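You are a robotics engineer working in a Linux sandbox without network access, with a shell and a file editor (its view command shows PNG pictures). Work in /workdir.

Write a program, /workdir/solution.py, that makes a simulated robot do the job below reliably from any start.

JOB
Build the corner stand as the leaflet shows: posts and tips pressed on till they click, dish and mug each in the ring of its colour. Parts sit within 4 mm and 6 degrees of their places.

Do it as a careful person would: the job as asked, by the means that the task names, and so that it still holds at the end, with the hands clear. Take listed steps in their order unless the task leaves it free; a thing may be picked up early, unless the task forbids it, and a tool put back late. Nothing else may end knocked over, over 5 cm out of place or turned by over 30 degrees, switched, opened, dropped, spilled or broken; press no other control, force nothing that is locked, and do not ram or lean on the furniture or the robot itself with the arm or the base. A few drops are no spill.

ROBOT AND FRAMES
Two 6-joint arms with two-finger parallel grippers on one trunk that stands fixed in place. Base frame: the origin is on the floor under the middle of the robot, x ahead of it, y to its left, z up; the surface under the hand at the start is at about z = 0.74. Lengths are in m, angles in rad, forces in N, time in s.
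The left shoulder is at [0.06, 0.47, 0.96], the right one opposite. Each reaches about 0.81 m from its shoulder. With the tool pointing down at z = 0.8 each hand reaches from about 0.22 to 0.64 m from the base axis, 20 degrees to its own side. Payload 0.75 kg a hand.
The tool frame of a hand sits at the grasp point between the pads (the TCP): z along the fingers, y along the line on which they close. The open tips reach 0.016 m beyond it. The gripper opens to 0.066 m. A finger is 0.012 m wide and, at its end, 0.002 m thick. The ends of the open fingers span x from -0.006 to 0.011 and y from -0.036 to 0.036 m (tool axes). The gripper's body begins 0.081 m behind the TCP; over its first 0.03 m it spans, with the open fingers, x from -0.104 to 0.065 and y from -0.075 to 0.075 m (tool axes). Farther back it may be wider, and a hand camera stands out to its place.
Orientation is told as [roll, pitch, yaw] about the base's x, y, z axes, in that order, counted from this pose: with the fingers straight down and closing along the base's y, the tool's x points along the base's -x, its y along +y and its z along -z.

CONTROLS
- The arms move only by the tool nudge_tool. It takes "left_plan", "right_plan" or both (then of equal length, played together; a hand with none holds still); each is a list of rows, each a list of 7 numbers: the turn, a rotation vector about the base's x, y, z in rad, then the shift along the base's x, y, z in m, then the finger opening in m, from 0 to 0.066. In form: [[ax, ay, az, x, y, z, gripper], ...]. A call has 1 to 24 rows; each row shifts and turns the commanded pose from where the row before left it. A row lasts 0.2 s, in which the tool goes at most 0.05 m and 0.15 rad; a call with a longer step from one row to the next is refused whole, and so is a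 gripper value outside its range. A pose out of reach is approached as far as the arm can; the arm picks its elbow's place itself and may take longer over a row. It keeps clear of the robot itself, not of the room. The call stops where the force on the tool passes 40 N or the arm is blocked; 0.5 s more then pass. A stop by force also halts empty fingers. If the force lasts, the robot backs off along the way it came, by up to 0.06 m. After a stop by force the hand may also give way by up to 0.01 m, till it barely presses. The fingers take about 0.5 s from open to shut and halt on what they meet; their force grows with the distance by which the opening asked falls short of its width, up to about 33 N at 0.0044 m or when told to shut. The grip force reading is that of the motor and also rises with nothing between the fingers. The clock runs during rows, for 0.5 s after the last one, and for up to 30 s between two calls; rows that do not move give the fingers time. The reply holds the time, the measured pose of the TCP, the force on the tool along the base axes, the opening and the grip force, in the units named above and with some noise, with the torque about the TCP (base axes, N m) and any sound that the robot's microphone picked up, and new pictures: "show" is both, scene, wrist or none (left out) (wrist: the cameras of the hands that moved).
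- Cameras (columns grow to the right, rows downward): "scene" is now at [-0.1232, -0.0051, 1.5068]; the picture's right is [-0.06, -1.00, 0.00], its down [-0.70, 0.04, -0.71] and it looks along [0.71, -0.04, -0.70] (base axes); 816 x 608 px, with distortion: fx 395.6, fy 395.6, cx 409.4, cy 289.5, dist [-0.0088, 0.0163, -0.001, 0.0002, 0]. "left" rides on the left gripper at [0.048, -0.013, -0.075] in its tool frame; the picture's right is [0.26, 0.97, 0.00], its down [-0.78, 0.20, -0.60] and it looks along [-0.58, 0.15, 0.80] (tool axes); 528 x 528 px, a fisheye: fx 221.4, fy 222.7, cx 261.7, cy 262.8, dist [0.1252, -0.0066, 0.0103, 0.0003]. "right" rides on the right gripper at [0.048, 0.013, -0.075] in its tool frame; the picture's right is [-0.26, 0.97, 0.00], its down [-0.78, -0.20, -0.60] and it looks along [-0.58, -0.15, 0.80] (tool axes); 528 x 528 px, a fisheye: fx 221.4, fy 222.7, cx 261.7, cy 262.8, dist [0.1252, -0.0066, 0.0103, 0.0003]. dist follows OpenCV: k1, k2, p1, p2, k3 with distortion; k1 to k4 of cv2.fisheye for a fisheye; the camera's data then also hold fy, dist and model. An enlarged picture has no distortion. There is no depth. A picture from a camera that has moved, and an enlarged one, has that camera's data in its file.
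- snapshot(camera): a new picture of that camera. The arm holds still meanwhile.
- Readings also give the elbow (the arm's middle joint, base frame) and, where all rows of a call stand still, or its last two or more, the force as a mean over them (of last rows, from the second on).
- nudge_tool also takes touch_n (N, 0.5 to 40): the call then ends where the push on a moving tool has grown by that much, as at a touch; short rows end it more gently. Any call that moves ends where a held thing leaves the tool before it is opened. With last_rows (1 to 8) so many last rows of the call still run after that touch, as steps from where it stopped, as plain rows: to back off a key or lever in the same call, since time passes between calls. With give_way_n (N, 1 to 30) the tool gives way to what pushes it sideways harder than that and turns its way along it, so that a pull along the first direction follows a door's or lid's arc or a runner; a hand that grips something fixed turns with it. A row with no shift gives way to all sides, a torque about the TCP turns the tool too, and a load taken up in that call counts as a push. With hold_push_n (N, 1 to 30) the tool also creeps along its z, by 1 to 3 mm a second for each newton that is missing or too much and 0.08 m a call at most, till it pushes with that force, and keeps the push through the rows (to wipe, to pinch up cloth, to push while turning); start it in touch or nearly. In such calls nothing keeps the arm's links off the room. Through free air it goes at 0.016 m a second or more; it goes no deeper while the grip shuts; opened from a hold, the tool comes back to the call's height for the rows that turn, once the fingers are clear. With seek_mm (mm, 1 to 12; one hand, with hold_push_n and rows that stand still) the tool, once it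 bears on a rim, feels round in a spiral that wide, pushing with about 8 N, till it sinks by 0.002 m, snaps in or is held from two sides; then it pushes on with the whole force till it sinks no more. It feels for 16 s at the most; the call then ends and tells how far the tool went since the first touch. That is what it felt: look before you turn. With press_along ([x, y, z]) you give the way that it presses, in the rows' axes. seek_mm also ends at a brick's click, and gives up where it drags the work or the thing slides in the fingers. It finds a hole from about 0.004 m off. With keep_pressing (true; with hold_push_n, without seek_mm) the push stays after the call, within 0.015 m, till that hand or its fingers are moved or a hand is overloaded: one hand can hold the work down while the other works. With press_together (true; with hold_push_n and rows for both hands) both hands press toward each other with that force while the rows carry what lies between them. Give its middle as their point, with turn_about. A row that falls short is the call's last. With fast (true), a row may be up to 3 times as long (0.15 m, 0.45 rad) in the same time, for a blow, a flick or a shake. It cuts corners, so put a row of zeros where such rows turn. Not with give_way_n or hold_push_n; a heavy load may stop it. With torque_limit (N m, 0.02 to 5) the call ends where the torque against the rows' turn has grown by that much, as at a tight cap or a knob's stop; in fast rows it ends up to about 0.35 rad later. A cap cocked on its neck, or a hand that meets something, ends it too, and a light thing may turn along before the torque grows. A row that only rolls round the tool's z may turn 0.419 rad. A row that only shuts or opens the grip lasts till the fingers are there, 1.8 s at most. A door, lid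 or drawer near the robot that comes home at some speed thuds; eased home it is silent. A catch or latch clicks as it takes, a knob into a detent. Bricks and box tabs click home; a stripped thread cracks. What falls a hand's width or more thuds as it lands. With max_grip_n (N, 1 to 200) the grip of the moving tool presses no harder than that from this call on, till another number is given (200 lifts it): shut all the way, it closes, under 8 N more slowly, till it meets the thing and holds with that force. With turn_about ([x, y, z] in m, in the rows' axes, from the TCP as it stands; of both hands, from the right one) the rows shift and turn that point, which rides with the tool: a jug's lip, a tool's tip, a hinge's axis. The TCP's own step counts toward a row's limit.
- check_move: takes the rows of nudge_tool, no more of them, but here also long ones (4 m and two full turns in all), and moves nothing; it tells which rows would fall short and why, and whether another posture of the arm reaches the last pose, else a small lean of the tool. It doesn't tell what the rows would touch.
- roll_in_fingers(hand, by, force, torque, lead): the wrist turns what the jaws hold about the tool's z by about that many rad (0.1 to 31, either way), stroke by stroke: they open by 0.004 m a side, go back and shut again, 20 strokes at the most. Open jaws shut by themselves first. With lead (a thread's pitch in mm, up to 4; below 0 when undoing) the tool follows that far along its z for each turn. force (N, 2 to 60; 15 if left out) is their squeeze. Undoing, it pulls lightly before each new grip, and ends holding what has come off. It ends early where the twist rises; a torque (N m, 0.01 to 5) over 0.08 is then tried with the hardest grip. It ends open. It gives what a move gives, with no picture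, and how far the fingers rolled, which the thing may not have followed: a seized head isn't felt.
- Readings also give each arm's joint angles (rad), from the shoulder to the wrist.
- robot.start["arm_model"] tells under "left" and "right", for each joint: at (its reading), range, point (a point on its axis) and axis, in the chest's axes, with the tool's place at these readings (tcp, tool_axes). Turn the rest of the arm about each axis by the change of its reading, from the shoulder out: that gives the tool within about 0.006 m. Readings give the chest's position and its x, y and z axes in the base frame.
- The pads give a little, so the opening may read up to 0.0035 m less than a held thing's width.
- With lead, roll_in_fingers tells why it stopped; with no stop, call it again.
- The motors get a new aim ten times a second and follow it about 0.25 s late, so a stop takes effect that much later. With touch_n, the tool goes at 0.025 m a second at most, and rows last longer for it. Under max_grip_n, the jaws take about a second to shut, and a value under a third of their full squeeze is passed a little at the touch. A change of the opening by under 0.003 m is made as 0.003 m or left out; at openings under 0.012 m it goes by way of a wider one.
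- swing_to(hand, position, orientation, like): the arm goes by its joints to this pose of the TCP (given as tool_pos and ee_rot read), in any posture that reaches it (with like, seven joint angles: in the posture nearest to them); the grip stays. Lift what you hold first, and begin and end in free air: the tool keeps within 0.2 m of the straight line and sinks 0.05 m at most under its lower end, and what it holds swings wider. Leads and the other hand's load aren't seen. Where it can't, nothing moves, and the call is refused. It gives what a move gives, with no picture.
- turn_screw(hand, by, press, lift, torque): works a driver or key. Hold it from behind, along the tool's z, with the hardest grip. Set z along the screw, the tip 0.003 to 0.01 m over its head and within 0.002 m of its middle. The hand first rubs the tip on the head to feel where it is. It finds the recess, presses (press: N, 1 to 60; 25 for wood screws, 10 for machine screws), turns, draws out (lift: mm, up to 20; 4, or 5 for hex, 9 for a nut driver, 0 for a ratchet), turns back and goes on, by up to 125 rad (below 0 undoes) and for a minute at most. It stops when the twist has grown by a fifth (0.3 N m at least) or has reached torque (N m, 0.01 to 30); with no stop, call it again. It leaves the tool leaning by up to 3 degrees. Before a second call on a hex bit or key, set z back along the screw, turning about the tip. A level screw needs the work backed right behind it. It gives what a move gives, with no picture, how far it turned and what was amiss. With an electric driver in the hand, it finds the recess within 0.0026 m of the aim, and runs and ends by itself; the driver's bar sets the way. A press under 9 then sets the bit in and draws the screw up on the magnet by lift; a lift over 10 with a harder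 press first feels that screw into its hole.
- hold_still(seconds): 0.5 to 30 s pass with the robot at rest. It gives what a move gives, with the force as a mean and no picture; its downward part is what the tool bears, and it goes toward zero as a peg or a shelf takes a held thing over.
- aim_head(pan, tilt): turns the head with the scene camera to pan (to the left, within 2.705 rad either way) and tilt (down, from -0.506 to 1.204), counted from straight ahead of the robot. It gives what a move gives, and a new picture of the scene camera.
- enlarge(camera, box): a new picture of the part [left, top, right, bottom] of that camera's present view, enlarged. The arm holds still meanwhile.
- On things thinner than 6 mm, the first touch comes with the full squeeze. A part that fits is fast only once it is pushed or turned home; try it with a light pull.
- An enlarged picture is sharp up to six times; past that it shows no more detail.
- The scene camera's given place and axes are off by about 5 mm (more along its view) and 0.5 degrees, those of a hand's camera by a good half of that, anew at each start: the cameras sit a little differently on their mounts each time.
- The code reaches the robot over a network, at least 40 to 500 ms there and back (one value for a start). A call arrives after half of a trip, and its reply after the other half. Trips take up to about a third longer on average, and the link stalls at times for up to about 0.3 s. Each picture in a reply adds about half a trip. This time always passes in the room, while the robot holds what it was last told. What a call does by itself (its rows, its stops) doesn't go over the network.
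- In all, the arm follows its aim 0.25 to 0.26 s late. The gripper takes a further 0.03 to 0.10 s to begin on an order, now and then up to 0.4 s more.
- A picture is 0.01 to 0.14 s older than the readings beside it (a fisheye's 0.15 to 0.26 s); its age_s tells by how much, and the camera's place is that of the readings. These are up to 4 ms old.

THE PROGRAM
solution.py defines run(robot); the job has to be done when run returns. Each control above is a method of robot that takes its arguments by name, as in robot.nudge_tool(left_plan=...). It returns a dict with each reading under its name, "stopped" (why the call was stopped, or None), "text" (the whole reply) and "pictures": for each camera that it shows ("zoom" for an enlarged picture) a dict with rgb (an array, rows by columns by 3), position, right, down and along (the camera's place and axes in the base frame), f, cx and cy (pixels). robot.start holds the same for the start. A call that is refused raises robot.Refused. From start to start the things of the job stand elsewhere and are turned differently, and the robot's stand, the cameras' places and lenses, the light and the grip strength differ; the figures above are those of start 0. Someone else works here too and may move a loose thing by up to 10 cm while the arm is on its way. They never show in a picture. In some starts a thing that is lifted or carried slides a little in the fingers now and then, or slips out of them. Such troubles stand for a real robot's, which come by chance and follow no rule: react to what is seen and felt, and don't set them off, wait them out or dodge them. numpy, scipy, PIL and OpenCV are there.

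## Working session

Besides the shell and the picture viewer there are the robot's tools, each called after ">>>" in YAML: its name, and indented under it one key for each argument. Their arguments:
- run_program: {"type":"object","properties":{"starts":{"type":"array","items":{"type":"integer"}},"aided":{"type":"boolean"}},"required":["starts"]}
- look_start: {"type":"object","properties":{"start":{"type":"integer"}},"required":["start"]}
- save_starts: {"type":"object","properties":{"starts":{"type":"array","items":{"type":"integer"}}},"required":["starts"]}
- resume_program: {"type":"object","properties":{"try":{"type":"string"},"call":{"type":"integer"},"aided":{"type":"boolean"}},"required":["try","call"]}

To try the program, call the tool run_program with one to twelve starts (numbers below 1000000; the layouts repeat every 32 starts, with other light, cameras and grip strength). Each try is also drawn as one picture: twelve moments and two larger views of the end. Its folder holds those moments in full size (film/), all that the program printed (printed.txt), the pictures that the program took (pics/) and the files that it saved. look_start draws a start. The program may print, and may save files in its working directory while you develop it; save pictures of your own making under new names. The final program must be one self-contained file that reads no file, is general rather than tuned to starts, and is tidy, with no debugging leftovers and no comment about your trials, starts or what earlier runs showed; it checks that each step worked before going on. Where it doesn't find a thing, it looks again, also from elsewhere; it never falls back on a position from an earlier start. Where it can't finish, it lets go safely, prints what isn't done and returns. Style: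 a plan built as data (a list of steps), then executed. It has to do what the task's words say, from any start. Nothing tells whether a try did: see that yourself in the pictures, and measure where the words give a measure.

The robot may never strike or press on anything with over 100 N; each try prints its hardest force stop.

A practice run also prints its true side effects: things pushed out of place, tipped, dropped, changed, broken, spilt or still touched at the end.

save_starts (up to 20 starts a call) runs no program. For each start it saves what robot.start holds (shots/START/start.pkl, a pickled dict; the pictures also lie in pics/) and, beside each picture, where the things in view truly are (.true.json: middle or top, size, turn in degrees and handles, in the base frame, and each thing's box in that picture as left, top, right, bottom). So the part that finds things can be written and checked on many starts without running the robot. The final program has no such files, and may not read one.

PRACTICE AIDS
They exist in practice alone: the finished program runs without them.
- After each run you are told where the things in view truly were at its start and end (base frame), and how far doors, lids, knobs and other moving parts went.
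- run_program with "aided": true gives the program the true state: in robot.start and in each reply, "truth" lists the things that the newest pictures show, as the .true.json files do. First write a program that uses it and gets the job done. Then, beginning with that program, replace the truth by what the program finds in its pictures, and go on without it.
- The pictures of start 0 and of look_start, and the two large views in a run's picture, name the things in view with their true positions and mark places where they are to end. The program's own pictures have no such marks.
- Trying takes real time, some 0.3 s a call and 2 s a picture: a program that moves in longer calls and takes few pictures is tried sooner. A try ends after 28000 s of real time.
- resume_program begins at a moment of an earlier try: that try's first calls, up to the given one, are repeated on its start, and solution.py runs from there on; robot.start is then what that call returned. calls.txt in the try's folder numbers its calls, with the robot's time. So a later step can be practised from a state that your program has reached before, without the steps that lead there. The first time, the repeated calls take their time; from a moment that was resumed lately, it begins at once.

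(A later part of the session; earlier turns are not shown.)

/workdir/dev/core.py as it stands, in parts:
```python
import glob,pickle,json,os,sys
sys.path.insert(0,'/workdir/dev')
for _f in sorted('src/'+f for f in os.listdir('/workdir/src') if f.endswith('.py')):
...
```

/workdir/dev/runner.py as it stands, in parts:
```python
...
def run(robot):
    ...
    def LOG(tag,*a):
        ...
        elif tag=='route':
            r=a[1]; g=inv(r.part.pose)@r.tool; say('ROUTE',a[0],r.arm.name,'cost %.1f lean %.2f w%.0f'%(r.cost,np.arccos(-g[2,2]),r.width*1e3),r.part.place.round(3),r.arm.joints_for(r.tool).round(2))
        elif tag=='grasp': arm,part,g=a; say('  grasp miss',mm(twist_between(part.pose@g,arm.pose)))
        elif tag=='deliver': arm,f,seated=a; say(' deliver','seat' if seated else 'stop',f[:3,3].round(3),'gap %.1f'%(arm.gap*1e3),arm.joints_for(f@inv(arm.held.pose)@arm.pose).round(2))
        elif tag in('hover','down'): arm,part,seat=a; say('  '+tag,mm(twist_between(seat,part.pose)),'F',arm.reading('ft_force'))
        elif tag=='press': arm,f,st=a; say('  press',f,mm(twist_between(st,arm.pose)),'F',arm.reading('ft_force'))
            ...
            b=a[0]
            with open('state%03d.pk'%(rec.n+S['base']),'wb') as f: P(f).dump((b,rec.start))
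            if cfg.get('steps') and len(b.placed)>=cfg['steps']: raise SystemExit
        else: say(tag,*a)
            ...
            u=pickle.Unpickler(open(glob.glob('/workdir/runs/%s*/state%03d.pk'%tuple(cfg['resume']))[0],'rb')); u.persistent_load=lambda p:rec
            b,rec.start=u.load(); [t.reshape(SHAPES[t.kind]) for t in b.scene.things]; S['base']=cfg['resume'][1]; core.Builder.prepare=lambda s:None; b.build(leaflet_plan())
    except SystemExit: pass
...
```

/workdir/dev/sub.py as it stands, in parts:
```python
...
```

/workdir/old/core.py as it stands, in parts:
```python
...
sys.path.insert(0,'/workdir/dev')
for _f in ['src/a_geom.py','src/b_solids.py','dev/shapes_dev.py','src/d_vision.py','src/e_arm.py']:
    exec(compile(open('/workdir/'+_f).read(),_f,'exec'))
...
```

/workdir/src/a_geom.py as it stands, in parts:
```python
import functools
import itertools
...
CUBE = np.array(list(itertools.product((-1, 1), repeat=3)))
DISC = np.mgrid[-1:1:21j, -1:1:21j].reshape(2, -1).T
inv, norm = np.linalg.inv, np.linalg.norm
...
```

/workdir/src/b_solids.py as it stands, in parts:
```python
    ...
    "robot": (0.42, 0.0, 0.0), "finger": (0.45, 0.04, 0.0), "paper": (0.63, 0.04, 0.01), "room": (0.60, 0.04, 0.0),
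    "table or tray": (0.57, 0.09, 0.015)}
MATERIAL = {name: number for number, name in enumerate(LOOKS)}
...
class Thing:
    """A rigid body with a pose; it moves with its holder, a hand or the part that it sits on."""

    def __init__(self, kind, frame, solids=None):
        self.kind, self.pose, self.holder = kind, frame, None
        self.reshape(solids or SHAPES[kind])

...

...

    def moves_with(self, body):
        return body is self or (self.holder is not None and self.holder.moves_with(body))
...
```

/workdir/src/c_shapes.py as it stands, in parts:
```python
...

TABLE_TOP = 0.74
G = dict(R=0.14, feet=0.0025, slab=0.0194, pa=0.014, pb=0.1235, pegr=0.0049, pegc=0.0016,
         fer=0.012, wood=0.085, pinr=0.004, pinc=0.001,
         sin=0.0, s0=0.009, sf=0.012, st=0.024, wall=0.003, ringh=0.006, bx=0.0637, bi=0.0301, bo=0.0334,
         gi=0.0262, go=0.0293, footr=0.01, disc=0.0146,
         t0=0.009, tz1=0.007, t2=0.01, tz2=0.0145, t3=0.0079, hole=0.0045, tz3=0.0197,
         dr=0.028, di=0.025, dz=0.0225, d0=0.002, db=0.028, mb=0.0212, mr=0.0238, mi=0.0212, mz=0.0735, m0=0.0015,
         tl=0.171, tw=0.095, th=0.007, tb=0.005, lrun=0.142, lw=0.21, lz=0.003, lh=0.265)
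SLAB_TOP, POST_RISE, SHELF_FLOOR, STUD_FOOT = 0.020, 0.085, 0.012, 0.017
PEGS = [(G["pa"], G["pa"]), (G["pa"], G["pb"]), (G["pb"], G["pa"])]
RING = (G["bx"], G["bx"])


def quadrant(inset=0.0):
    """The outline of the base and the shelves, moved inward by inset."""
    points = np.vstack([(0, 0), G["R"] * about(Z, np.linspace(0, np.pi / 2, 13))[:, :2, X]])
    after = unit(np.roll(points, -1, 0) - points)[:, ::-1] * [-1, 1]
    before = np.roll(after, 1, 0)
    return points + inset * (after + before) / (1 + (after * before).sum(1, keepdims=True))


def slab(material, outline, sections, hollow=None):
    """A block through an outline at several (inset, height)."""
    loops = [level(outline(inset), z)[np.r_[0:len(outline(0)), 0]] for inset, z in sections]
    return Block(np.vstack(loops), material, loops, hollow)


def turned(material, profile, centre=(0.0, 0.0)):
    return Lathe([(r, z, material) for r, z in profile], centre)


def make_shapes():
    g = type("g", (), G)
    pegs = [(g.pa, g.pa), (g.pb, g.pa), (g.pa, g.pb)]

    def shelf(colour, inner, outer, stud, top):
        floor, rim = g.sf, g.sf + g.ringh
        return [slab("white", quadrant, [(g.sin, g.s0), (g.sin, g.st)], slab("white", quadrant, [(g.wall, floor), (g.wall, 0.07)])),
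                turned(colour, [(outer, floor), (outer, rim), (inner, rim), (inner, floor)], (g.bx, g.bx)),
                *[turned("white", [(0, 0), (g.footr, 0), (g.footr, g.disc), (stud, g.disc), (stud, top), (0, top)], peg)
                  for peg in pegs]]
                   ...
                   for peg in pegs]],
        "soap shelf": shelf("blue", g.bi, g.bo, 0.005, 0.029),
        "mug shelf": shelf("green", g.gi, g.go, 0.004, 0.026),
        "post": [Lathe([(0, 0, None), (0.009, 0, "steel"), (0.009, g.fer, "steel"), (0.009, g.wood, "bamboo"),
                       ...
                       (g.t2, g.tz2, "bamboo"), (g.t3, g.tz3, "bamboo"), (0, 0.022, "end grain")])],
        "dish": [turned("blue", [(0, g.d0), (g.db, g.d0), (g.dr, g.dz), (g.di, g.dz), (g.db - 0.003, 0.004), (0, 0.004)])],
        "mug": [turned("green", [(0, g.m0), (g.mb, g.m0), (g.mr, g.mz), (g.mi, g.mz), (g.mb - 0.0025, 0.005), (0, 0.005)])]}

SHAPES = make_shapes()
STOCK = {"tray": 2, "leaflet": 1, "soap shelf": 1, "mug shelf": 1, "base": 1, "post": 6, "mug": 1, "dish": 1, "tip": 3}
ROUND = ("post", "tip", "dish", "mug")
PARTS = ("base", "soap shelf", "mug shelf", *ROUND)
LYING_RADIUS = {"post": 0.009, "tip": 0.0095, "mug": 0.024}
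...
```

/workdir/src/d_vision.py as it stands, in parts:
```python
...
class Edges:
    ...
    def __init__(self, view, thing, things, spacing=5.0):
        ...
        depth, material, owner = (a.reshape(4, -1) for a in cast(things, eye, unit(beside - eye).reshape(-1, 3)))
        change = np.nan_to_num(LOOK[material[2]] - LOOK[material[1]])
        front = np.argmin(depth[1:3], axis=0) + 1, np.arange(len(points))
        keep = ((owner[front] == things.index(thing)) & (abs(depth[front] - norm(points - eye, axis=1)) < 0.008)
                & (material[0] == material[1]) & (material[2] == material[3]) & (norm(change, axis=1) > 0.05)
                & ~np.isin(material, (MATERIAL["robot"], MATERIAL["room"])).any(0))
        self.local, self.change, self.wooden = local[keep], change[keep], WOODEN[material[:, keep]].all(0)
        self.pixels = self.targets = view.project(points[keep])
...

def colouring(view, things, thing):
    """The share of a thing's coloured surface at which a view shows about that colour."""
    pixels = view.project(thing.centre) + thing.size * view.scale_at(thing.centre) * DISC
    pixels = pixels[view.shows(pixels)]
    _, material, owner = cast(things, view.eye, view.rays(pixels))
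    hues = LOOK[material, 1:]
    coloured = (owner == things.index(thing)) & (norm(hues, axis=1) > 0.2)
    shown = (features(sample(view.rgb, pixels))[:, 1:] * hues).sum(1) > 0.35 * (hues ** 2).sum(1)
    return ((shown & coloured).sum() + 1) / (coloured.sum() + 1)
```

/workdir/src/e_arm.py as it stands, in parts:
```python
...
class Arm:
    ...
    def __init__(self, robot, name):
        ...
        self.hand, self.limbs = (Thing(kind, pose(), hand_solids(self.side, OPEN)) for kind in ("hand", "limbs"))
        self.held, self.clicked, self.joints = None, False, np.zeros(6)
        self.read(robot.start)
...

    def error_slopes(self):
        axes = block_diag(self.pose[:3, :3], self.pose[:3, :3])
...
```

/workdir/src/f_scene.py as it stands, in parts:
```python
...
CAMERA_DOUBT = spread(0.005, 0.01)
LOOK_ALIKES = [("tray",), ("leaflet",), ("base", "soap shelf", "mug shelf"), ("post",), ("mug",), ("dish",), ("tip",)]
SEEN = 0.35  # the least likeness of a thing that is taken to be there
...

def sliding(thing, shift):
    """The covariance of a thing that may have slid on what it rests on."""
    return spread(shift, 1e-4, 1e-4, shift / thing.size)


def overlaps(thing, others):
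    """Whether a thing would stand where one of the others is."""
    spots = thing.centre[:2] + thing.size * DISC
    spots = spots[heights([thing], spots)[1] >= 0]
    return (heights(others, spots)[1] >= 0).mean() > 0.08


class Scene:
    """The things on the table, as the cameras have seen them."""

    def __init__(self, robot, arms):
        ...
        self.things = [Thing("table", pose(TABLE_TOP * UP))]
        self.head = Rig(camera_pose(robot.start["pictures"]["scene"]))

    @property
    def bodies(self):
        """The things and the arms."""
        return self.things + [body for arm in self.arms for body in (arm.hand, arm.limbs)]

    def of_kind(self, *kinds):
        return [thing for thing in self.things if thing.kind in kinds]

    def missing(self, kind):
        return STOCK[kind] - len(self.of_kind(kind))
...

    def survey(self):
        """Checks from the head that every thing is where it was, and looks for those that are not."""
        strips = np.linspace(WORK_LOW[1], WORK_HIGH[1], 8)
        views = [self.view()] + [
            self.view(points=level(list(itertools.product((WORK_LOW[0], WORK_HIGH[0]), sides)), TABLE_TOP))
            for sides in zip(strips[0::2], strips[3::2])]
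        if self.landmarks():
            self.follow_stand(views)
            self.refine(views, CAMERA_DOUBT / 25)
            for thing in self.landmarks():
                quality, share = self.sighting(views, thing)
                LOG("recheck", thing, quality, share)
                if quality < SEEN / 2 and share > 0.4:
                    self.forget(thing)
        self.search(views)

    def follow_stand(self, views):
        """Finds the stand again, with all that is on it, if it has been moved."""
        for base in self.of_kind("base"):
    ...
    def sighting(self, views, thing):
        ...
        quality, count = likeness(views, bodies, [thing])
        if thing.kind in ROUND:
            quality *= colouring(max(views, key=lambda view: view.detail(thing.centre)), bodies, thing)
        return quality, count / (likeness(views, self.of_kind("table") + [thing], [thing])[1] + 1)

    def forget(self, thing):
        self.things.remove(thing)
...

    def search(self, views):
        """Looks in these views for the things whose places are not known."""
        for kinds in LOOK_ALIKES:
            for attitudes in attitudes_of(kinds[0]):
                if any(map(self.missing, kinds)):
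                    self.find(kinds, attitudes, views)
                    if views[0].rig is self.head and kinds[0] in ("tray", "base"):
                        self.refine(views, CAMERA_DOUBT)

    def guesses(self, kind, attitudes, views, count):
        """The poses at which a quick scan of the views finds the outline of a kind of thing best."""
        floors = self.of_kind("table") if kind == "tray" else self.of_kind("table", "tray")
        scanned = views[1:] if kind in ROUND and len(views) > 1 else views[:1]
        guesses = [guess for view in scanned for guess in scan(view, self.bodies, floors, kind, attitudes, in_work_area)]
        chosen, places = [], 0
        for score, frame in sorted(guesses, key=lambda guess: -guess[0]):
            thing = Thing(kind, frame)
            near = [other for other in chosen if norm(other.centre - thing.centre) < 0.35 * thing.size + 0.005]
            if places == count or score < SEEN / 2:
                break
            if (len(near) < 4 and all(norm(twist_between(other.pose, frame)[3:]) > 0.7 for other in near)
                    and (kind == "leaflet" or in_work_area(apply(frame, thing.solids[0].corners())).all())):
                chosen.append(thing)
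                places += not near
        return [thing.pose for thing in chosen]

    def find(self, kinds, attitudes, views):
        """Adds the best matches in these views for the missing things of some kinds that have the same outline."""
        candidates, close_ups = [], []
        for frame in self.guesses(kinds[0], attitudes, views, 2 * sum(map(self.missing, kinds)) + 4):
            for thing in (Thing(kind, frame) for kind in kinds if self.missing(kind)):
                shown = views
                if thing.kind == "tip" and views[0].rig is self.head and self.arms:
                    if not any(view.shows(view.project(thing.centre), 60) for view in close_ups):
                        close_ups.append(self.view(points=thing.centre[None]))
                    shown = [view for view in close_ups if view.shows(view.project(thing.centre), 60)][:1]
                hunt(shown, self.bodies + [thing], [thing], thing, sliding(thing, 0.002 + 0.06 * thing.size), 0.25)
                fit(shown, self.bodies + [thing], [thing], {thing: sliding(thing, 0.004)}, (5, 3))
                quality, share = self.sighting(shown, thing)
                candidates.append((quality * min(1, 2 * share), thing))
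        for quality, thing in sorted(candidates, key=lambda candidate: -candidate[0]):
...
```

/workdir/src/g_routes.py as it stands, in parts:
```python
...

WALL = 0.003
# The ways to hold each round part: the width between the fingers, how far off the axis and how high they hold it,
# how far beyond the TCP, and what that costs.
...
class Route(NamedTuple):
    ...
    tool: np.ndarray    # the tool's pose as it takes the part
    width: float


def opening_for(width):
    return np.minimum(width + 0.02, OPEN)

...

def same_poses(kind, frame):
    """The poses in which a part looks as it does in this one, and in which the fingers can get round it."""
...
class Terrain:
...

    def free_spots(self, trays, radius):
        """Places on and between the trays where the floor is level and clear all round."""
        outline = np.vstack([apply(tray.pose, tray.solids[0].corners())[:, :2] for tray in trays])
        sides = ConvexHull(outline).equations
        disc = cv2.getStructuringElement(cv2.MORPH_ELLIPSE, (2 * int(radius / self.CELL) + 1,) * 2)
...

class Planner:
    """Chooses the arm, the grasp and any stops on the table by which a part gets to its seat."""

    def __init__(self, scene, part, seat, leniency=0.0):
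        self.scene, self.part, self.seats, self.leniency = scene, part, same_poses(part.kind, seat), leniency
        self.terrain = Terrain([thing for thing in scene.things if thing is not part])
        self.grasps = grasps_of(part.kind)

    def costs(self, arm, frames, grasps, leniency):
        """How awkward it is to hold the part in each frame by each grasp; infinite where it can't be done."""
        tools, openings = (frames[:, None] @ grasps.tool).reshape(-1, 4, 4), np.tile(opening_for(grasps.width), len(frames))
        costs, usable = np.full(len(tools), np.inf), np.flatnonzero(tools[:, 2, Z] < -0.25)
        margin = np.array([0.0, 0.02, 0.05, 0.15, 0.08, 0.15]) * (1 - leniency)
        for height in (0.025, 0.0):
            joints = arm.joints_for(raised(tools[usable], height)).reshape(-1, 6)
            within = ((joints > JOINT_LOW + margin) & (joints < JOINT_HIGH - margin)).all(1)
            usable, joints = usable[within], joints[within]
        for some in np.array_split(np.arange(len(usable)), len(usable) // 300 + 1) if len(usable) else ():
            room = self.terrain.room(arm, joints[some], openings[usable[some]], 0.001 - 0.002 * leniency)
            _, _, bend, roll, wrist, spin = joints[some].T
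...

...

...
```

View /workdir/pics/t.png

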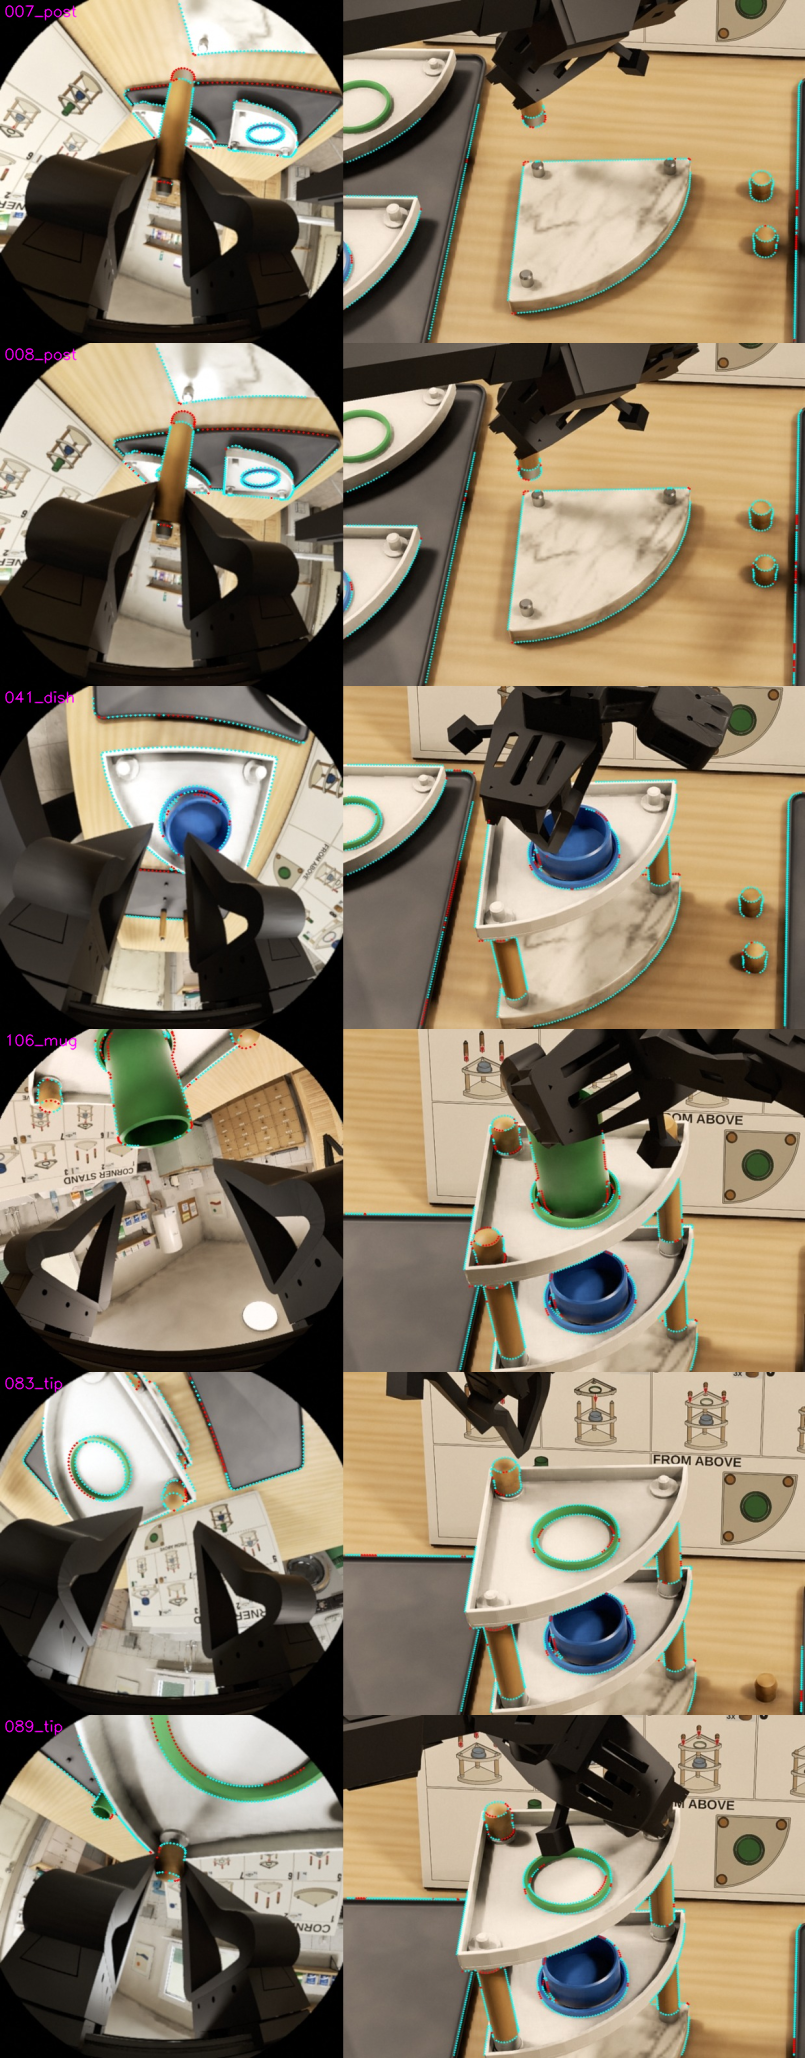

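```bash
cd /workdir && python3 - <<'EOF'
import sys; sys.path.insert(0,'/workdir/dev')
from sub import *
sub('src/d_vision.py','''                & ~np.isin(material, (MATERIAL["robot"], MATERIAL["room"])).any(0))''','''                & ~np.isin(material, (MATERIAL["robot"], MATERIAL["room"])).any(0)
                & ((material != MATERIAL["steel"]).all(0) | (material == MATERIAL["bamboo"]).any(0)))''')
between('src/d_vision.py','def colouring(',None,'''def colouring(view, things, thing):
    """How well a view shows a thing's colours where it has them, or no blue and green on a thing that has none."""
    pixels = view.project(thing.centre) + thing.size * view.scale_at(thing.centre) * DISC
    pixels = pixels[view.shows(pixels)]
    _, material, owner = cast(things, view.eye, view.rays(pixels))
    own = owner == things.index(thing)
    hues, shown = LOOK[material[own], 1:], features(sample(view.rgb, pixels))[own, 1:]
    coloured = norm(hues, axis=1) > 0.2
    if thing.kind == "base":
        return max(0, 1 - 20 * ((shown[:, 0] < -0.15) | (shown[:, 1] > 0.12)).sum() / (own.sum() + 1))
    return ((coloured & ((shown * hues).sum(1) > 0.35 * (hues ** 2).sum(1))).sum() + 1) / (coloured.sum() + 1)
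''')
sub('src/a_geom.py','-1:1:21j, -1:1:21j','-1:1:51j, -1:1:51j')
sub('src/f_scene.py','''        if thing.kind in ROUND:
            quality *=''','''        if thing.kind in PARTS:
            quality *=''')
sub('src/c_shapes.py','def shelf(colour, inner, outer, stud, top):\n        floor, rim = g.sf, g.sf + g.ringh','def shelf(colour, inner, outer, stud, top, bx, ringh):\n        floor, rim = g.sf, g.sf + ringh')
sub('src/c_shapes.py','(inner, floor)], (g.bx, g.bx))','(inner, floor)], (bx, bx))')
sub('src/c_shapes.py','0.005, 0.029)','0.005, 0.029, g.bx, g.ringh)')
sub('src/c_shapes.py','0.004, 0.026)','0.004, 0.026, g.gx, g.gh)')
sub('src/c_shapes.py','gi=0.0262,','gx=0.0637, gh=0.006, gi=0.0262,')
EOF
cat >> dev/core.py <<'EOF'
def load_look(path):
    u=pickle.Unpickler(open(path,'rb')); u.persistent_load=lambda p:None
    sc,arm,part,views,subjects=u.load()
    for v in views: v.rgb=cv2.imdecode(v.rgb,1).astype(np.float32)
    for t in sc.things: t.reshape(SHAPES[t.kind])
    return sc,arm,part,views,subjects
EOF
cat > dev/cal2.py <<'EOF'
import sys; sys.path.insert(0,'/workdir/dev')
from core import *
groups=[]
for i in map(int,sys.argv[2].split(',')):
    sc,arm,part,views,subjects=load_look('/workdir/runs/%s/look%03d.pk'%(sys.argv[1],i))
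    subjects=[t for t in subjects if t.kind in PARTS and (t is part or norm(t.centre-part.centre)<0.16)]
    pri={arm.hand:spread(.002,.01)}
    if len(views)>1: pri[sc.head]=spread(.002,.005)
    for t in subjects:
        if t.in_hand: pri[t]=spread(.002,.02)
        elif not t.holder or t.kind in('dish','mug','mug shelf','soap shelf'): pri[t]=sliding(t,.002)
        if t is part and not t.in_hand and t.place[2]>0.8:
            s=sc.of_kind('soap shelf' if t.kind=='dish' else 'mug shelf')[0]
            if t.kind in('dish','mug'): t.pose=resting(t.pose,s.place[2]+0.012)
    groups.append((views,sc.bodies,subjects,pri))
calibrate(groups,sys.argv[3].split(','),5)
EOF
export OMP_NUM_THREADS=1 OPENBLAS_NUM_THREADS=1
(python3 dev/cal2.py 023_start5 24,25,27,31,32,33,34,35,36,37,39,41,42,44,45,48 bx,bi,bo,ringh,db,dr,di,dz,d0,sf,st,s0 > /tmp/a.txt 2>&1 &
python3 dev/cal2.py 023_start5 70,71,73,79,81,83,89,94,97,98,99,100,101,103,106 gx,gi,go,gh,mb,mr,mi,mz,m0,sf,st,s0 > /tmp/b.txt 2>&1; wait); tail -n 3 /tmp/a.txt /tmp/b.txt
```

```text
==> /tmp/a.txt <==
3 7326 6668 mean err 0.366
4 7338 6650 mean err 0.360
bx=64.06(0.02) bi=30.13(0.04) bo=33.41(0.03) ringh=5.00(0.10) db=27.62(0.09) dr=27.94(0.05) di=25.00(3.00) dz=23.39(0.24) d0=1.81(0.30) sf=14.07(0.12) st=26.08(0.12) s0=10.45(0.12)

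==> /tmp/b.txt <==
3 9729 8440 mean err 0.523
4 9736 8433 mean err 0.520
gx=63.93(0.02) gi=26.26(0.03) go=29.32(0.02) gh=5.81(0.06) mb=22.88(0.09) mr=23.69(0.08) mi=21.20(3.00) mz=75.62(0.33) m0=4.61(0.35) sf=13.07(0.04) st=25.49(0.06) s0=9.86(0.05)
```

```bash
cd /workdir && python3 - <<'EOF'
import sys; sys.path.insert(0,'/workdir/dev')
from sub import *
sub('src/c_shapes.py','s0=0.009, sf=0.012, st=0.024, wall=0.003, ringh=0.006, bx=0.0637','s0=0.010, sf=0.014, st=0.026, wall=0.003, ringh=0.005, bx=0.064')
sub('src/c_shapes.py','gx=0.0637, gh=0.006','gx=0.064, gh=0.005')
sub('src/c_shapes.py','disc=0.0146','disc=0.017')
sub('src/c_shapes.py','0.020, 0.085, 0.012, 0.017','0.020, 0.085, 0.014, 0.017')
sub('src/c_shapes.py','db=0.028, mb=0.0212','db=0.0276, mb=0.0229')
sub('dev/cal2.py','+0.012','+0.014')
EOF
export OMP_NUM_THREADS=1 OPENBLAS_NUM_THREADS=1
(python3 dev/cal2.py 023_start5 24,25,27,31,32,33,34,35,36,37,39,41,42,44,45,48,52,58 bx,bi,bo,ringh,db,dr,dz,d0,sf,st,s0,slab,feet,R,wood,fer > /tmp/a.txt 2>&1 &
python3 dev/cal2.py 023_start5 70,71,73,77,78,79,81,83,85,89,92,94,97,98,99,100,101,103,106 gx,gi,go,gh,mb,mr,mz,m0,sf,st,s0,R,t0,tz1,t2,tz2,t3,tz3 > /tmp/b.txt 2>&1; wait); tail -n 2 /tmp/a.txt /tmp/b.txt
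```

```text
==> /tmp/a.txt <==
4 8655 7891 mean err 0.333
bx=64.23(0.03) bi=30.33(0.04) bo=33.47(0.02) ringh=5.22(0.10) db=27.50(0.08) dr=27.99(0.05) dz=23.86(0.18) d0=2.08(0.26) sf=14.39(0.12) st=26.07(0.12) s0=11.25(0.13) slab=18.89(0.25) feet=3.65(0.27) R=140.59(0.05) wood=85.34(0.23) fer=12.82(0.22)

==> /tmp/b.txt <==
4 10456 9030 mean err 0.490
gx=64.08(0.02) gi=26.18(0.03) go=29.36(0.02) gh=5.52(0.06) mb=23.24(0.08) mr=23.64(0.08) mz=73.56(0.33) m0=2.13(0.35) sf=13.37(0.05) st=25.31(0.08) s0=10.31(0.08) R=140.35(0.04) t0=8.99(0.03) tz1=7.24(0.31) t2=9.92(0.03) tz2=13.74(0.12) t3=8.04(0.03) tz3=19.53(0.06)
```

```bash
cd /workdir && python3 - <<'EOF'
import sys; sys.path.insert(0,'/workdir/dev')
from sub import *
sub('src/c_shapes.py','s0=0.010, sf=0.014, st=0.026, wall=0.003, ringh=0.005, bx=0.064, bi=0.0301','s0=0.0105, sf=0.014, st=0.0257, wall=0.003, ringh=0.0053, bx=0.064, bi=0.0302')
sub('src/c_shapes.py','gh=0.005,','gh=0.0053,')
sub('src/c_shapes.py','dz=0.0225, d0=0.002, db=0.0276, mb=0.0229, mr=0.0238, mi=0.0212, mz=0.0735, m0=0.0015','dz=0.0236, d0=0.002, db=0.0276, mb=0.0233, mr=0.0236, mi=0.0212, mz=0.074, m0=0.002')
sub('src/c_shapes.py','tz2=0.0145','tz2=0.014')
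EOF
cat > dev/refit.py <<'EOF'
import sys; sys.path.insert(0,'/workdir/dev')
from core import *
ims=[]
for i in map(int,sys.argv[2].split(',')):
    sc,arm,part,views,subjects=load_look('/workdir/runs/%s/look%03d.pk'%(sys.argv[1],i))
    pri={arm.hand:spread(.002,.01)}
    if len(views)>1: pri[sc.head]=spread(.002,.005)
    for t in subjects:
        if t.in_hand or (t is part and t.place[2]>.8): pri[t]=spread(.002,.02)
        elif not t.holder or t.kind in('dish','mug','mug shelf','soap shelf'): pri[t]=sliding(t,.002)
    fit(views,sc.bodies,subjects,pri); print(i,[round(likeness([v],sc.bodies,[part])[0],2) for v in views],part.place,part.pose[:3,2])
    E=all_edges(views,sc.bodies,subjects)
    for e in E: e.search(3)
    for v in views:
        c=v.project(part.centre); h=int(max(40,1.3*part.size*v.scale_at(part.centre))); k=2
        im=np.pad(draw(v,E,k),((800,800),(800,800),(0,0))); x,y=(c*k+800).astype(int); h=min(h*k,500)
        ims.append(cv2.resize(im[y-h:y+h,x-h:x+h],(400,400),interpolation=cv2.INTER_AREA))
ims+=[0*ims[0]]*(-len(ims)%4)
cv2.imwrite('/workdir/pics/t.png',np.vstack([np.hstack(ims[k:k+4]) for k in range(0,len(ims),4)])[...,::-1])
EOF
python3 dev/refit.py 023_start5 97,98,101,106,41
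```

```text
97 [np.float64(0.78)] [ 0.5399 -0.145   0.745 ] [0.0001 0.0001 1.    ]
98 [np.float64(0.71)] [ 0.54   -0.1453  0.745 ] [0.     0.0001 1.    ]
101 [np.float64(0.3), np.float64(0.68)] [0.4473 0.1442 0.9707] [-0.0518 -0.0256  0.9983]
106 [np.float64(0.32), np.float64(0.13)] [0.4403 0.1419 0.963 ] [0.0546 0.0214 0.9983]
41 [np.float64(0.29), np.float64(0.28)] [0.4401 0.1402 0.8549] [-0.0072  0.077   0.997 ]
```

View /workdir/pics/t.png

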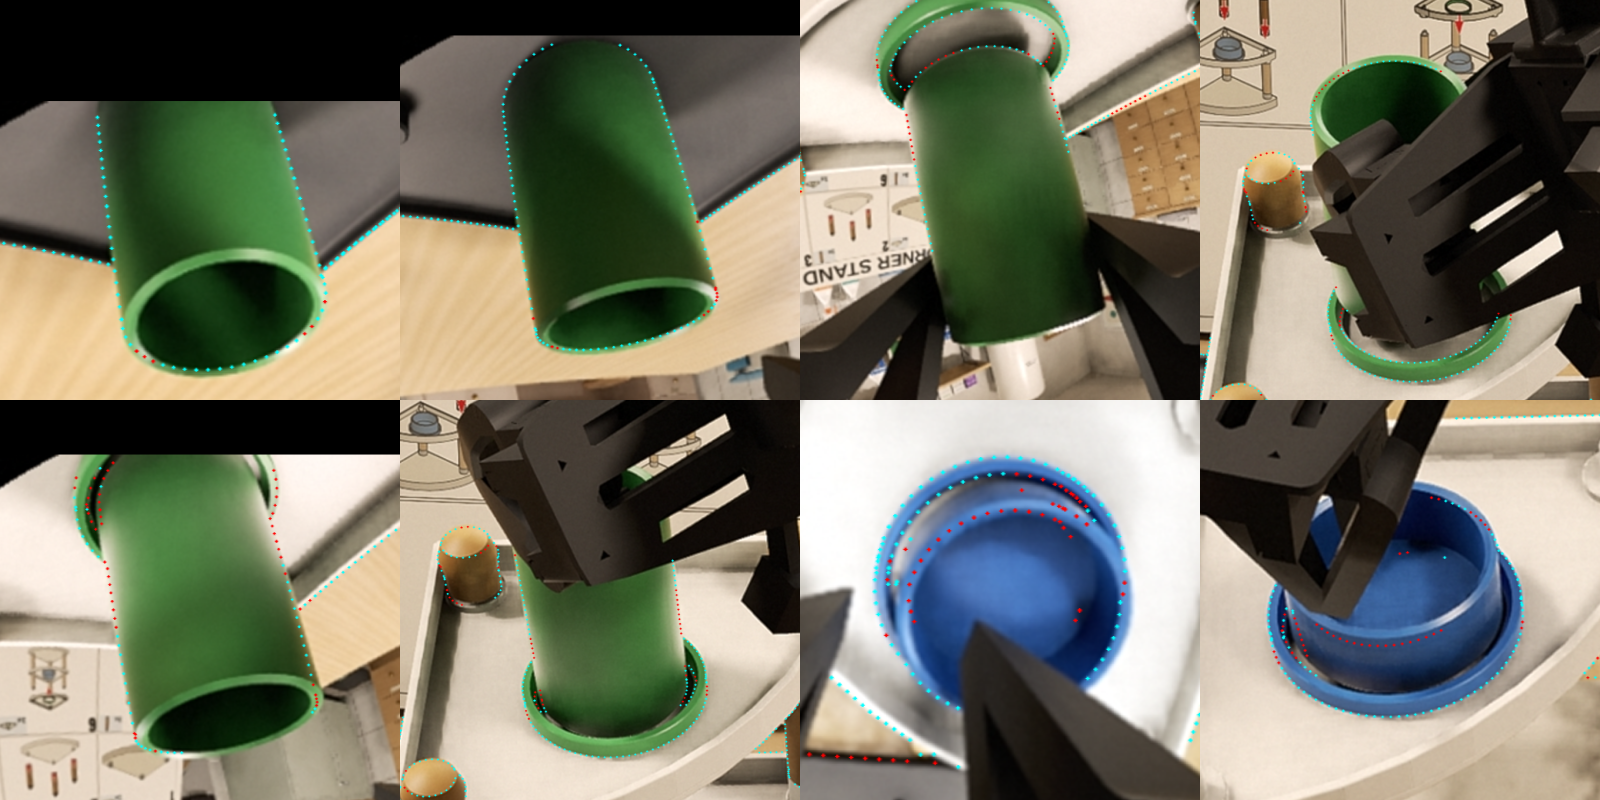

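```bash
cd /workdir && python3 - <<'EOF'
import sys; sys.path.insert(0,'/workdir/dev')
from sub import *
sub('src/b_solids.py','''    "table or tray": (0.57, 0.09, 0.015)}''','''    "table or tray": (0.57, 0.09, 0.015), "blue inside": (0.52, -0.34, -0.02), "green inside": (0.46, 0.02, 0.24)}''')
between('src/c_shapes.py','        "dish": [turned(','\n\nSHAPES =','''        "dish": [cup("blue", g.dr, g.di, g.dz)],
        "mug": [cup("green", g.mr, g.mi, g.mz)]}
''')
sub('src/c_shapes.py','''def make_shapes():''','''def cup(colour, outer, inner, height):
    return Lathe([(0, 0.002, None), (outer, 0.002, colour), (outer, height, colour), (inner, height, colour),
                  (inner, 0.005, f"{colour} inside"), (0, 0.005, f"{colour} inside")])


def make_shapes():''')
sub('src/d_vision.py','''        change = np.nan_to_num(LOOK[material[2]] - LOOK[material[1]])
''','''        changes = np.nan_to_num(np.diff(LOOK[material], axis=0))
        change, (before, size, after) = changes[1], norm(changes, axis=2)
''')
sub('src/d_vision.py','(material[0] == material[1]) & (material[2] == material[3]) & (norm(change, axis=1) > 0.05)','(size > 0.05) & (np.maximum(before, after) < 0.35 * size)')
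sub('dev/refit.py','    pri={arm.hand','''    if part.kind in('dish','mug') and not part.in_hand and part.place[2]>.8: part.pose=resting(part.pose,sc.of_kind('soap shelf' if part.kind=='dish' else 'mug shelf')[0].place[2]+0.014)
    pri={arm.hand''')
EOF
export OMP_NUM_THREADS=1 OPENBLAS_NUM_THREADS=1
(python3 dev/cal2.py 023_start5 31,32,33,34,35,36,37,39,41,42,44,45,48 dr,di,dz > /tmp/a.txt 2>&1 &
python3 dev/cal2.py 023_start5 97,98,99,100,101,103,106 mr,mi,mz > /tmp/b.txt 2>&1; wait); tail -n 2 /tmp/a.txt /tmp/b.txt;  python3 dev/refit.py 023_start5 97,32,101,106,41,39,48
```

```text
==> /tmp/a.txt <==
4 6865 6296 mean err 0.347
dr=27.98(0.03) di=24.91(0.03) dz=23.11(0.09)

==> /tmp/b.txt <==
4 4989 4248 mean err 0.497
mr=23.70(0.05) mi=20.76(0.06) mz=74.72(0.14)
97 [np.float64(0.66)] [ 0.5402 -0.1453  0.745 ] [0.0001 0.0001 1.    ]
32 [np.float64(0.87)] [ 0.572  -0.0695  0.7453] [-0.  0.  1.]
101 [np.float64(0.35), np.float64(0.79)] [0.4461 0.1439 0.972 ] [-0.0224 -0.0216  0.9995]
106 [np.float64(0.49), np.float64(0.21)] [0.4418 0.1423 0.9632] [0.01   0.0126 0.9999]
41 [np.float64(0.78), np.float64(0.77)] [0.4409 0.1424 0.8594] [0.0033 0.0062 1.    ]
39 [np.float64(0.76), np.float64(0.8)] [0.4393 0.1435 0.87  ] [ 0.0031 -0.0088  1.    ]
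48 [np.float64(0.82), np.float64(0.85)] [0.4431 0.1432 0.8603] [-0.0029 -0.0115  0.9999]
```

```bash
cd /workdir && python3 - <<'EOF'
import sys; sys.path.insert(0,'/workdir/dev')
from sub import *
sub('src/c_shapes.py','dz=0.0236','dz=0.0232')
sub('src/c_shapes.py','mr=0.0236, mi=0.0212, mz=0.074','mr=0.0237, mi=0.0208, mz=0.0747')
EOF
cat > dev/prof.py <<'EOF'
import sys,time,cProfile,pstats; sys.path.insert(0,'/workdir/dev')
from core import *
sc,arm,part,views,subjects=load_look('/workdir/runs/023_start5/look%03d.pk'%int(sys.argv[1]))
it=iter(views); sc.view=lambda *a:next(it); arm.rest=lambda:None
sup=sc.of_kind('mug shelf')[0]
p=cProfile.Profile(); t=time.time(); p.runcall(sc.look,arm,part,sup); print(time.time()-t)
pstats.Stats(p).sort_stats('cumtime').print_stats(22)
EOF
OMP_NUM_THREADS=1 OPENBLAS_NUM_THREADS=1 python3 dev/prof.py 92 | cut -c1-130 | grep -v "^$"; nproc
```

```text
2Traceback (most recent call last):
  File "/workdir/dev/prof.py", line 6, in <module>
    p=cProfile.Profile(); t=time.time(); p.runcall(sc.look,arm,part,sup); print(time.time()-t)
                                         ~~~~~~~~~^^^^^^^^^^^^^^^^^^^^^^
    return func(*args, **kw)
  File "src/f_scene.py", line 199, in look
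    views.append(self.view(None, np.vstack([thing.centre + thing.size * CUBE / 2 for thing in shown])))
                 ~~~~~~~~~^^^^^^^^^^^^^^^^^^^^^^^^^^^^^^^^^^^^^^^^^^^^^^^^^^^^^^^^^^^^^^^^^^^^^^^^^^^^
  File "/workdir/dev/prof.py", line 4, in <lambda>
    it=iter(views); sc.view=lambda *a:next(it); arm.rest=lambda:None
                                      ~~~~^^^^
StopIteration
```

```bash
cd /workdir && OMP_NUM_THREADS=1 OPENBLAS_NUM_THREADS=1 python3 dev/prof.py 94 | cut -c1-130 | grep -v "^$"; env | grep -i thread
```

```text
1.4233245849609375
         652274 function calls (649388 primitive calls) in 1.423 seconds
   Ordered by: cumulative time
   List reduced from 306 to 22 due to restriction <22>
   ncalls  tottime  percall  cumtime  percall filename:lineno(function)
        1    0.000    0.000    1.423    1.423 src/f_scene.py:185(look)
       10    0.002    0.000    1.034    0.103 src/d_vision.py:180(all_edges)
      168    0.022    0.000    1.032    0.006 src/d_vision.py:103(__init__)
        2    0.004    0.002    0.828    0.414 src/d_vision.py:221(fit)
      168    0.078    0.000    0.782    0.005 src/b_solids.py:151(cast)
        2    0.011    0.006    0.370    0.185 src/d_vision.py:200(hunt)
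     2356    0.014    0.000    0.341    0.000 src/b_solids.py:99(cast)
     2803    0.111    0.000    0.322    0.000 src/b_solids.py:92(crossing)
     2120    0.285    0.000    0.307    0.000 src/b_solids.py:35(cast)
    12778    0.272    0.000    0.272    0.000 {method 'reduce' of 'numpy.ufunc' objects}
        4    0.000    0.000    0.221    0.055 src/d_vision.py:184(likeness)
       58    0.062    0.001    0.171    0.003 src/d_vision.py:158(contrast)
     2803    0.001    0.000    0.106    0.000 {method 'max' of 'numpy.ndarray' objects}
     2803    0.001    0.000    0.105    0.000 {method 'min' of 'numpy.ndarray' objects}
     2355    0.028    0.000    0.097    0.000 src/b_solids.py:58(edges)
      186    0.044    0.000    0.091    0.000 src/d_vision.py:132(strength)
       58    0.018    0.000    0.083    0.001 src/d_vision.py:92(gradient)
     1542    0.015    0.000    0.052    0.000 src/d_vision.py:53(project)
      898    0.000    0.000    0.048    0.000 {method 'sum' of 'numpy.ndarray' objects}
```

```bash
cd /workdir && mkdir -p old/v5 && cp src/*.py old/v5/ && python3 - <<'EOF'
import sys; sys.path.insert(0,'/workdir/dev')
from sub import *
between('src/c_shapes.py','TABLE_TOP = 0.74','STOCK = {','''TABLE_TOP = 0.74
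SLAB_TOP, POST_RISE, SHELF_FLOOR, STUD_FOOT, WALL = 0.020, 0.085, 0.014, 0.017, 0.003
PEGS = [(0.014, 0.014), (0.014, 0.1235), (0.1235, 0.014)]
RING = (0.064, 0.064)


def quadrant(inset):
    """The outline of the base and the shelves, moved inward by inset."""
    points = np.vstack([(0, 0), 0.1403 * about(Z, np.linspace(0, np.pi / 2, 13))[:, :2, X]])
    after = unit(np.roll(points, -1, 0) - points)[:, ::-1] * [-1, 1]
    before = np.roll(after, 1, 0)
    return points + inset * (after + before) / (1 + (after * before).sum(1, keepdims=True))


def oblong(inset):
    """The outline of a tray, moved inward by inset."""
    corners = np.array([(1, 1), (-1, 1), (-1, -1), (1, -1)]) * (0.159, 0.083)
    angles = np.add.outer(np.arange(4), (0, 0.5, 1)).ravel() * np.pi / 2
    return np.repeat(corners, 3, 0) + (0.012 - inset) * about(Z, angles)[:, :2, X]


def slab(material, outline, sections, hollow=None):
    """A block through an outline at several (inset, height)."""
    loops = [level(outline(inset), z)[np.r_[0:len(outline(0)), 0]] for inset, z in sections]
    return Block(np.vstack(loops), material, loops, hollow)


def turned(material, profile, centre=(0.0, 0.0)):
    return Lathe([(r, z, material) for r, z in profile], centre)


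def cup(colour, outer, inner, height):
    return Lathe([(0, 0.002, None), (outer, 0.002, colour), (outer, height, colour), (inner, height, colour),
                  (inner, 0.005, f"{colour} inside"), (0, 0.005, f"{colour} inside")])


def shelf(colour, outer, inner, stud_radius, stud_top):
    hollow = slab("white", quadrant, [(WALL, SHELF_FLOOR), (WALL, 0.07)])
    ring = [(outer, SHELF_FLOOR), (outer, 0.0193), (inner, 0.0193), (inner, SHELF_FLOOR)]
    stud = [(0, 0), (0.01, 0), (0.01, STUD_FOOT), (stud_radius, STUD_FOOT), (stud_radius, stud_top), (0, stud_top)]
    return [slab("white", quadrant, [(0, 0.0105), (0, 0.0257)], hollow), turned(colour, ring, RING),
            *[turned("white", stud, peg) for peg in PEGS]]


SHEET = np.array([(0.142, 0.21, 0.265), (0, 0.21, 0.003), (0, -0.21, 0.003), (0.142, -0.21, 0.265)])
SHAPES = {
    "table": [box((0.15, 1.1), (-0.8, 0.9), (-0.03, 0), "table")],
    "tray": [slab("tray", oblong, [(0.006, 0), (0, 0.005), (0, 0.007), (0.0045, 0.011)],
                  hollow=slab("tray", oblong, [(0.007, 0.005), (0.007, 0.06)]))],
    "tray pin": [turned("tray", [(0.005, 0), (0.005, 0.009), (0, 0.009)])],
    "leaflet": [Block(np.vstack([SHEET, SHEET + (0.0002, 0, 0)]), "paper", [SHEET])],
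    "base": [slab("marble", quadrant, [(0, 0.003), (0, 0.0194)]),
             *[turned("steel", [(0.005, 0.0194), (0.005, 0.032), (0, 0.032)], peg) for peg in PEGS]],
    "soap shelf": shelf("blue", 0.0334, 0.0302, 0.005, 0.029),
    "mug shelf": shelf("green", 0.0294, 0.0262, 0.004, 0.026),
    "post": [Lathe([(0, 0, None), (0.009, 0, "steel"), (0.009, 0.0123, "steel"), (0.009, POST_RISE, "bamboo"),
                    (0.004, POST_RISE, "bamboo"), (0.004, 0.094, "steel"), (0, 0.094, "steel")])],
    "tip": [Lathe([(0, 0, None), (0.0045, 0, "hole"), (0.009, 0, "end grain"), (0.009, 0.007, "bamboo"),
                   (0.01, 0.014, "bamboo"), (0.008, 0.0196, "bamboo"), (0, 0.022, "end grain")])],
    "dish": [cup("blue", 0.028, 0.025, 0.0232)],
    "mug": [cup("green", 0.0237, 0.0208, 0.0747)]}
''')
sub('src/c_shapes.py','''PARTS = ("base", "soap shelf", "mug shelf", *ROUND)''','''FLAT = ("base", "soap shelf", "mug shelf")
PARTS = FLAT + ROUND''')
sub('src/b_solids.py','''    def moves_with(self, body):''','''    @property
    def lies(self):
        return abs(self.pose[2, 2]) < 0.5

    @property
    def corners(self):
        return apply(self.pose, np.vstack([solid.corners() for solid in self.solids]))

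    def moves_with(self, body):''')
sub('src/e_arm.py','self.held, self.clicked, self.joints = None, False, np.zeros(6)','self.held, self.clicked, self.joints, self.bad_postures = None, False, np.zeros(6), []')

# ---- scene
sub('src/f_scene.py','''LOOK_ALIKES = [("tray",), ("leaflet",), ("base", "soap shelf", "mug shelf"), ("post",), ("mug",), ("dish",), ("tip",)]''','''LOOK_ALIKES = [("tray",), ("leaflet",), FLAT, ("post",), ("mug",), ("dish",), ("tip",)]''')
between('src/f_scene.py','def sliding(','class Scene','''def sliding(thing, shift):
    """The covariance of a thing that may have slid on what it rests on; a lying post may have an end on something."""
    rise = shift / 2 if thing.kind == "post" and thing.lies else 1e-5
    return spread(shift, rise / thing.size, rise, shift / thing.size)


def overlaps(thing, others):
    """Whether a thing would stand where one of the others is."""
    spots = thing.centre[:2] + thing.size * DISC
    spots = spots[heights([thing], spots)[1] >= 0]
    return (heights(others, spots)[0] > thing.corners[:, Z].min() + 0.004).mean() > 0.08


''')
sub('src/f_scene.py','''        self.head = Rig(camera_pose(robot.start["pictures"]["scene"]))
''','''        self.head = Rig(camera_pose(robot.start["pictures"]["scene"]))
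        self.doubted = []  # places at which a hand's camera did not show what was expected
''')
sub('src/f_scene.py','''    def missing(self, kind):''','''    def loose(self, *kinds):
        return [thing for thing in self.of_kind(*kinds) if not thing.holder]

    def missing(self, kind):''')
between('src/f_scene.py','    def survey(self)','    def follow_stand','''    def survey(self):
        """Checks from the head that every thing is where it was, and looks for those that are not."""
        strips = np.linspace(WORK_LOW[1], WORK_HIGH[1], 8)
        views = [self.view()] + [
            self.view(points=level(list(itertools.product((WORK_LOW[0], WORK_HIGH[0]), sides)), TABLE_TOP))
            for sides in zip(strips[0::2], strips[3::2])]
        if self.landmarks():
            self.follow_stand(views)
            self.refine(views, CAMERA_DOUBT / 25)
        for thing in self.landmarks():
            if not thing.fast and not any(other.holder is thing for other in self.things):
                quality, share = self.sighting(views, thing)
                LOG("recheck", thing, quality, share)
                if quality < SEEN / 2 and share > 0.4:
                    self.things.remove(thing)
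        self.search(views)

''')
between('src/f_scene.py','    def forget(self',None,'''    def search(self, views):
        """Looks in these views for the things whose places are not known, at last also on the base and the shelves."""
        from_head = views[0].rig is self.head
        for kinds in LOOK_ALIKES if from_head else LOOK_ALIKES[2:]:
            floors = [("table",) if "tray" in kinds else ("table", "tray")] + [FLAT] * (kinds[0] in ROUND)
            for floor, attitudes in itertools.product(floors, attitudes_of(kinds[0])):
                if any(map(self.missing, kinds)):
                    self.find(kinds, views, self.guesses(kinds, attitudes, self.of_kind(*floor), views))
                    if from_head and kinds[0] in ("tray", "base"):
                        self.refine(views, CAMERA_DOUBT)

    def guesses(self, kinds, attitudes, floors, views):
        """The poses at which a quick scan of the views finds the outline of some kinds of thing best."""
        kind, count = kinds[0], 2 * sum(map(self.missing, kinds)) + 4
        scanned = views[1:] if kind in ROUND and len(views) > 1 else views[:1]
        guesses = [guess for view in scanned for guess in scan(view, self.bodies, floors, kind, attitudes, in_work_area)]
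        chosen, places = [], 0
        for score, frame in sorted(guesses, key=lambda guess: -guess[0]):
            thing = Thing(kind, frame)
            near = [other for other in chosen if norm(other.centre - thing.centre) < 0.35 * thing.size + 0.005]
            if places == count or score < SEEN / 2:
                break
            if (len(near) < 4 and all(norm(twist_between(other.pose, frame)[3:]) > 0.7 for other in near)
                    and (kind == "leaflet" or in_work_area(thing.corners).all())):
                chosen.append(thing)
                places += not near
        return [thing.pose for thing in chosen]

    def find(self, kinds, views, guesses):
        """Adds the best matches among some guesses for the missing things of kinds that have the same outline."""
        candidates, close_ups = [], []
        for thing in (Thing(kind, frame) for frame in guesses for kind in kinds if self.missing(kind)):
            shown = views
            if thing.kind == "tip" and views[0].rig is self.head and self.arms:
                if not any(view.shows(view.project(thing.centre), 60) for view in close_ups):
                    close_ups.append(self.view(points=thing.centre[None]))
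                shown = [view for view in close_ups if view.shows(view.project(thing.centre), 60)] or views
            quality, share = self.try_out(shown, thing)
            candidates.append((quality * min(1, 2 * share) * 0.6 ** self.doubts(thing), thing))
        for quality, thing in sorted(candidates, key=lambda candidate: -candidate[0]):
            others = self.of_kind("tray") if thing.kind == "tray" else self.of_kind(*PARTS, "leaflet")
            LOG("found", thing.kind, quality, thing, overlaps(thing, others))
            if quality > SEEN and self.missing(thing.kind) and not overlaps(thing, others):
                self.things.append(thing)

    def try_out(self, views, thing):
        """Slides a resting thing to where it fits the views best, and gives its sighting there."""
        bodies = self.bodies + [thing] * (thing not in self.things)
        hunt(views, bodies, [thing], thing, sliding(thing, 0.002 + 0.06 * thing.size), 0.25)
        fit(views, bodies, [thing], {thing: sliding(thing, 0.004)}, (5, 3))
        return self.sighting(views, thing)

    def doubts(self, thing):
        return sum(norm(thing.centre - place) < 0.008 for place in self.doubted)

    def look(self, arm, part=None, support=None):
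        """Finds from an arm's camera where its hand truly is, and where the things near it are.

        The part is the one that the hand is about to take, holds or has let go. Unless it stands on the table,
        the head's camera looks at it from a second side.
        """
        arm.rest()
        views = [self.view(arm)]
        landmarks = [thing for thing in self.landmarks() if norm(thing.centre - views[0].eye) < 0.35 + thing.size]
        starts = {body: body.pose for body in (self.head, *self.bodies)}
        priors = {arm.hand: arm.doubt(), **{thing: sliding(thing, 0.0015) for thing in landmarks if not thing.holder}}
        hunt(views, self.bodies, landmarks, arm.hand, 2 * arm.doubt())
        if part and (support or part.in_hand or part.lies):
            views.append(self.view(points=np.vstack([thing.corners for thing in (part, support) if thing])))
            priors[self.head] = CAMERA_DOUBT / 10
            if support and support.holder:
                priors[support] = sliding(support, 0.0005)
            fit(views, self.bodies, [thing for thing in landmarks if thing is not part], priors, (6,), starts)
        if part:
            priors[part] = self.hunt_held(views, arm) if part.in_hand else self.hunt_resting(views, part, support)
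        subjects = landmarks + [part] * (part not in (None, *landmarks))
        doubts = fit(views, self.bodies, subjects, priors, starts={arm.hand: starts[arm.hand]})
        LOG("look", self, arm, part, views, subjects, starts,
            (likeness(views[:1], self.bodies, landmarks)[0], likeness(views, self.bodies, [part])[0] if part else 1))
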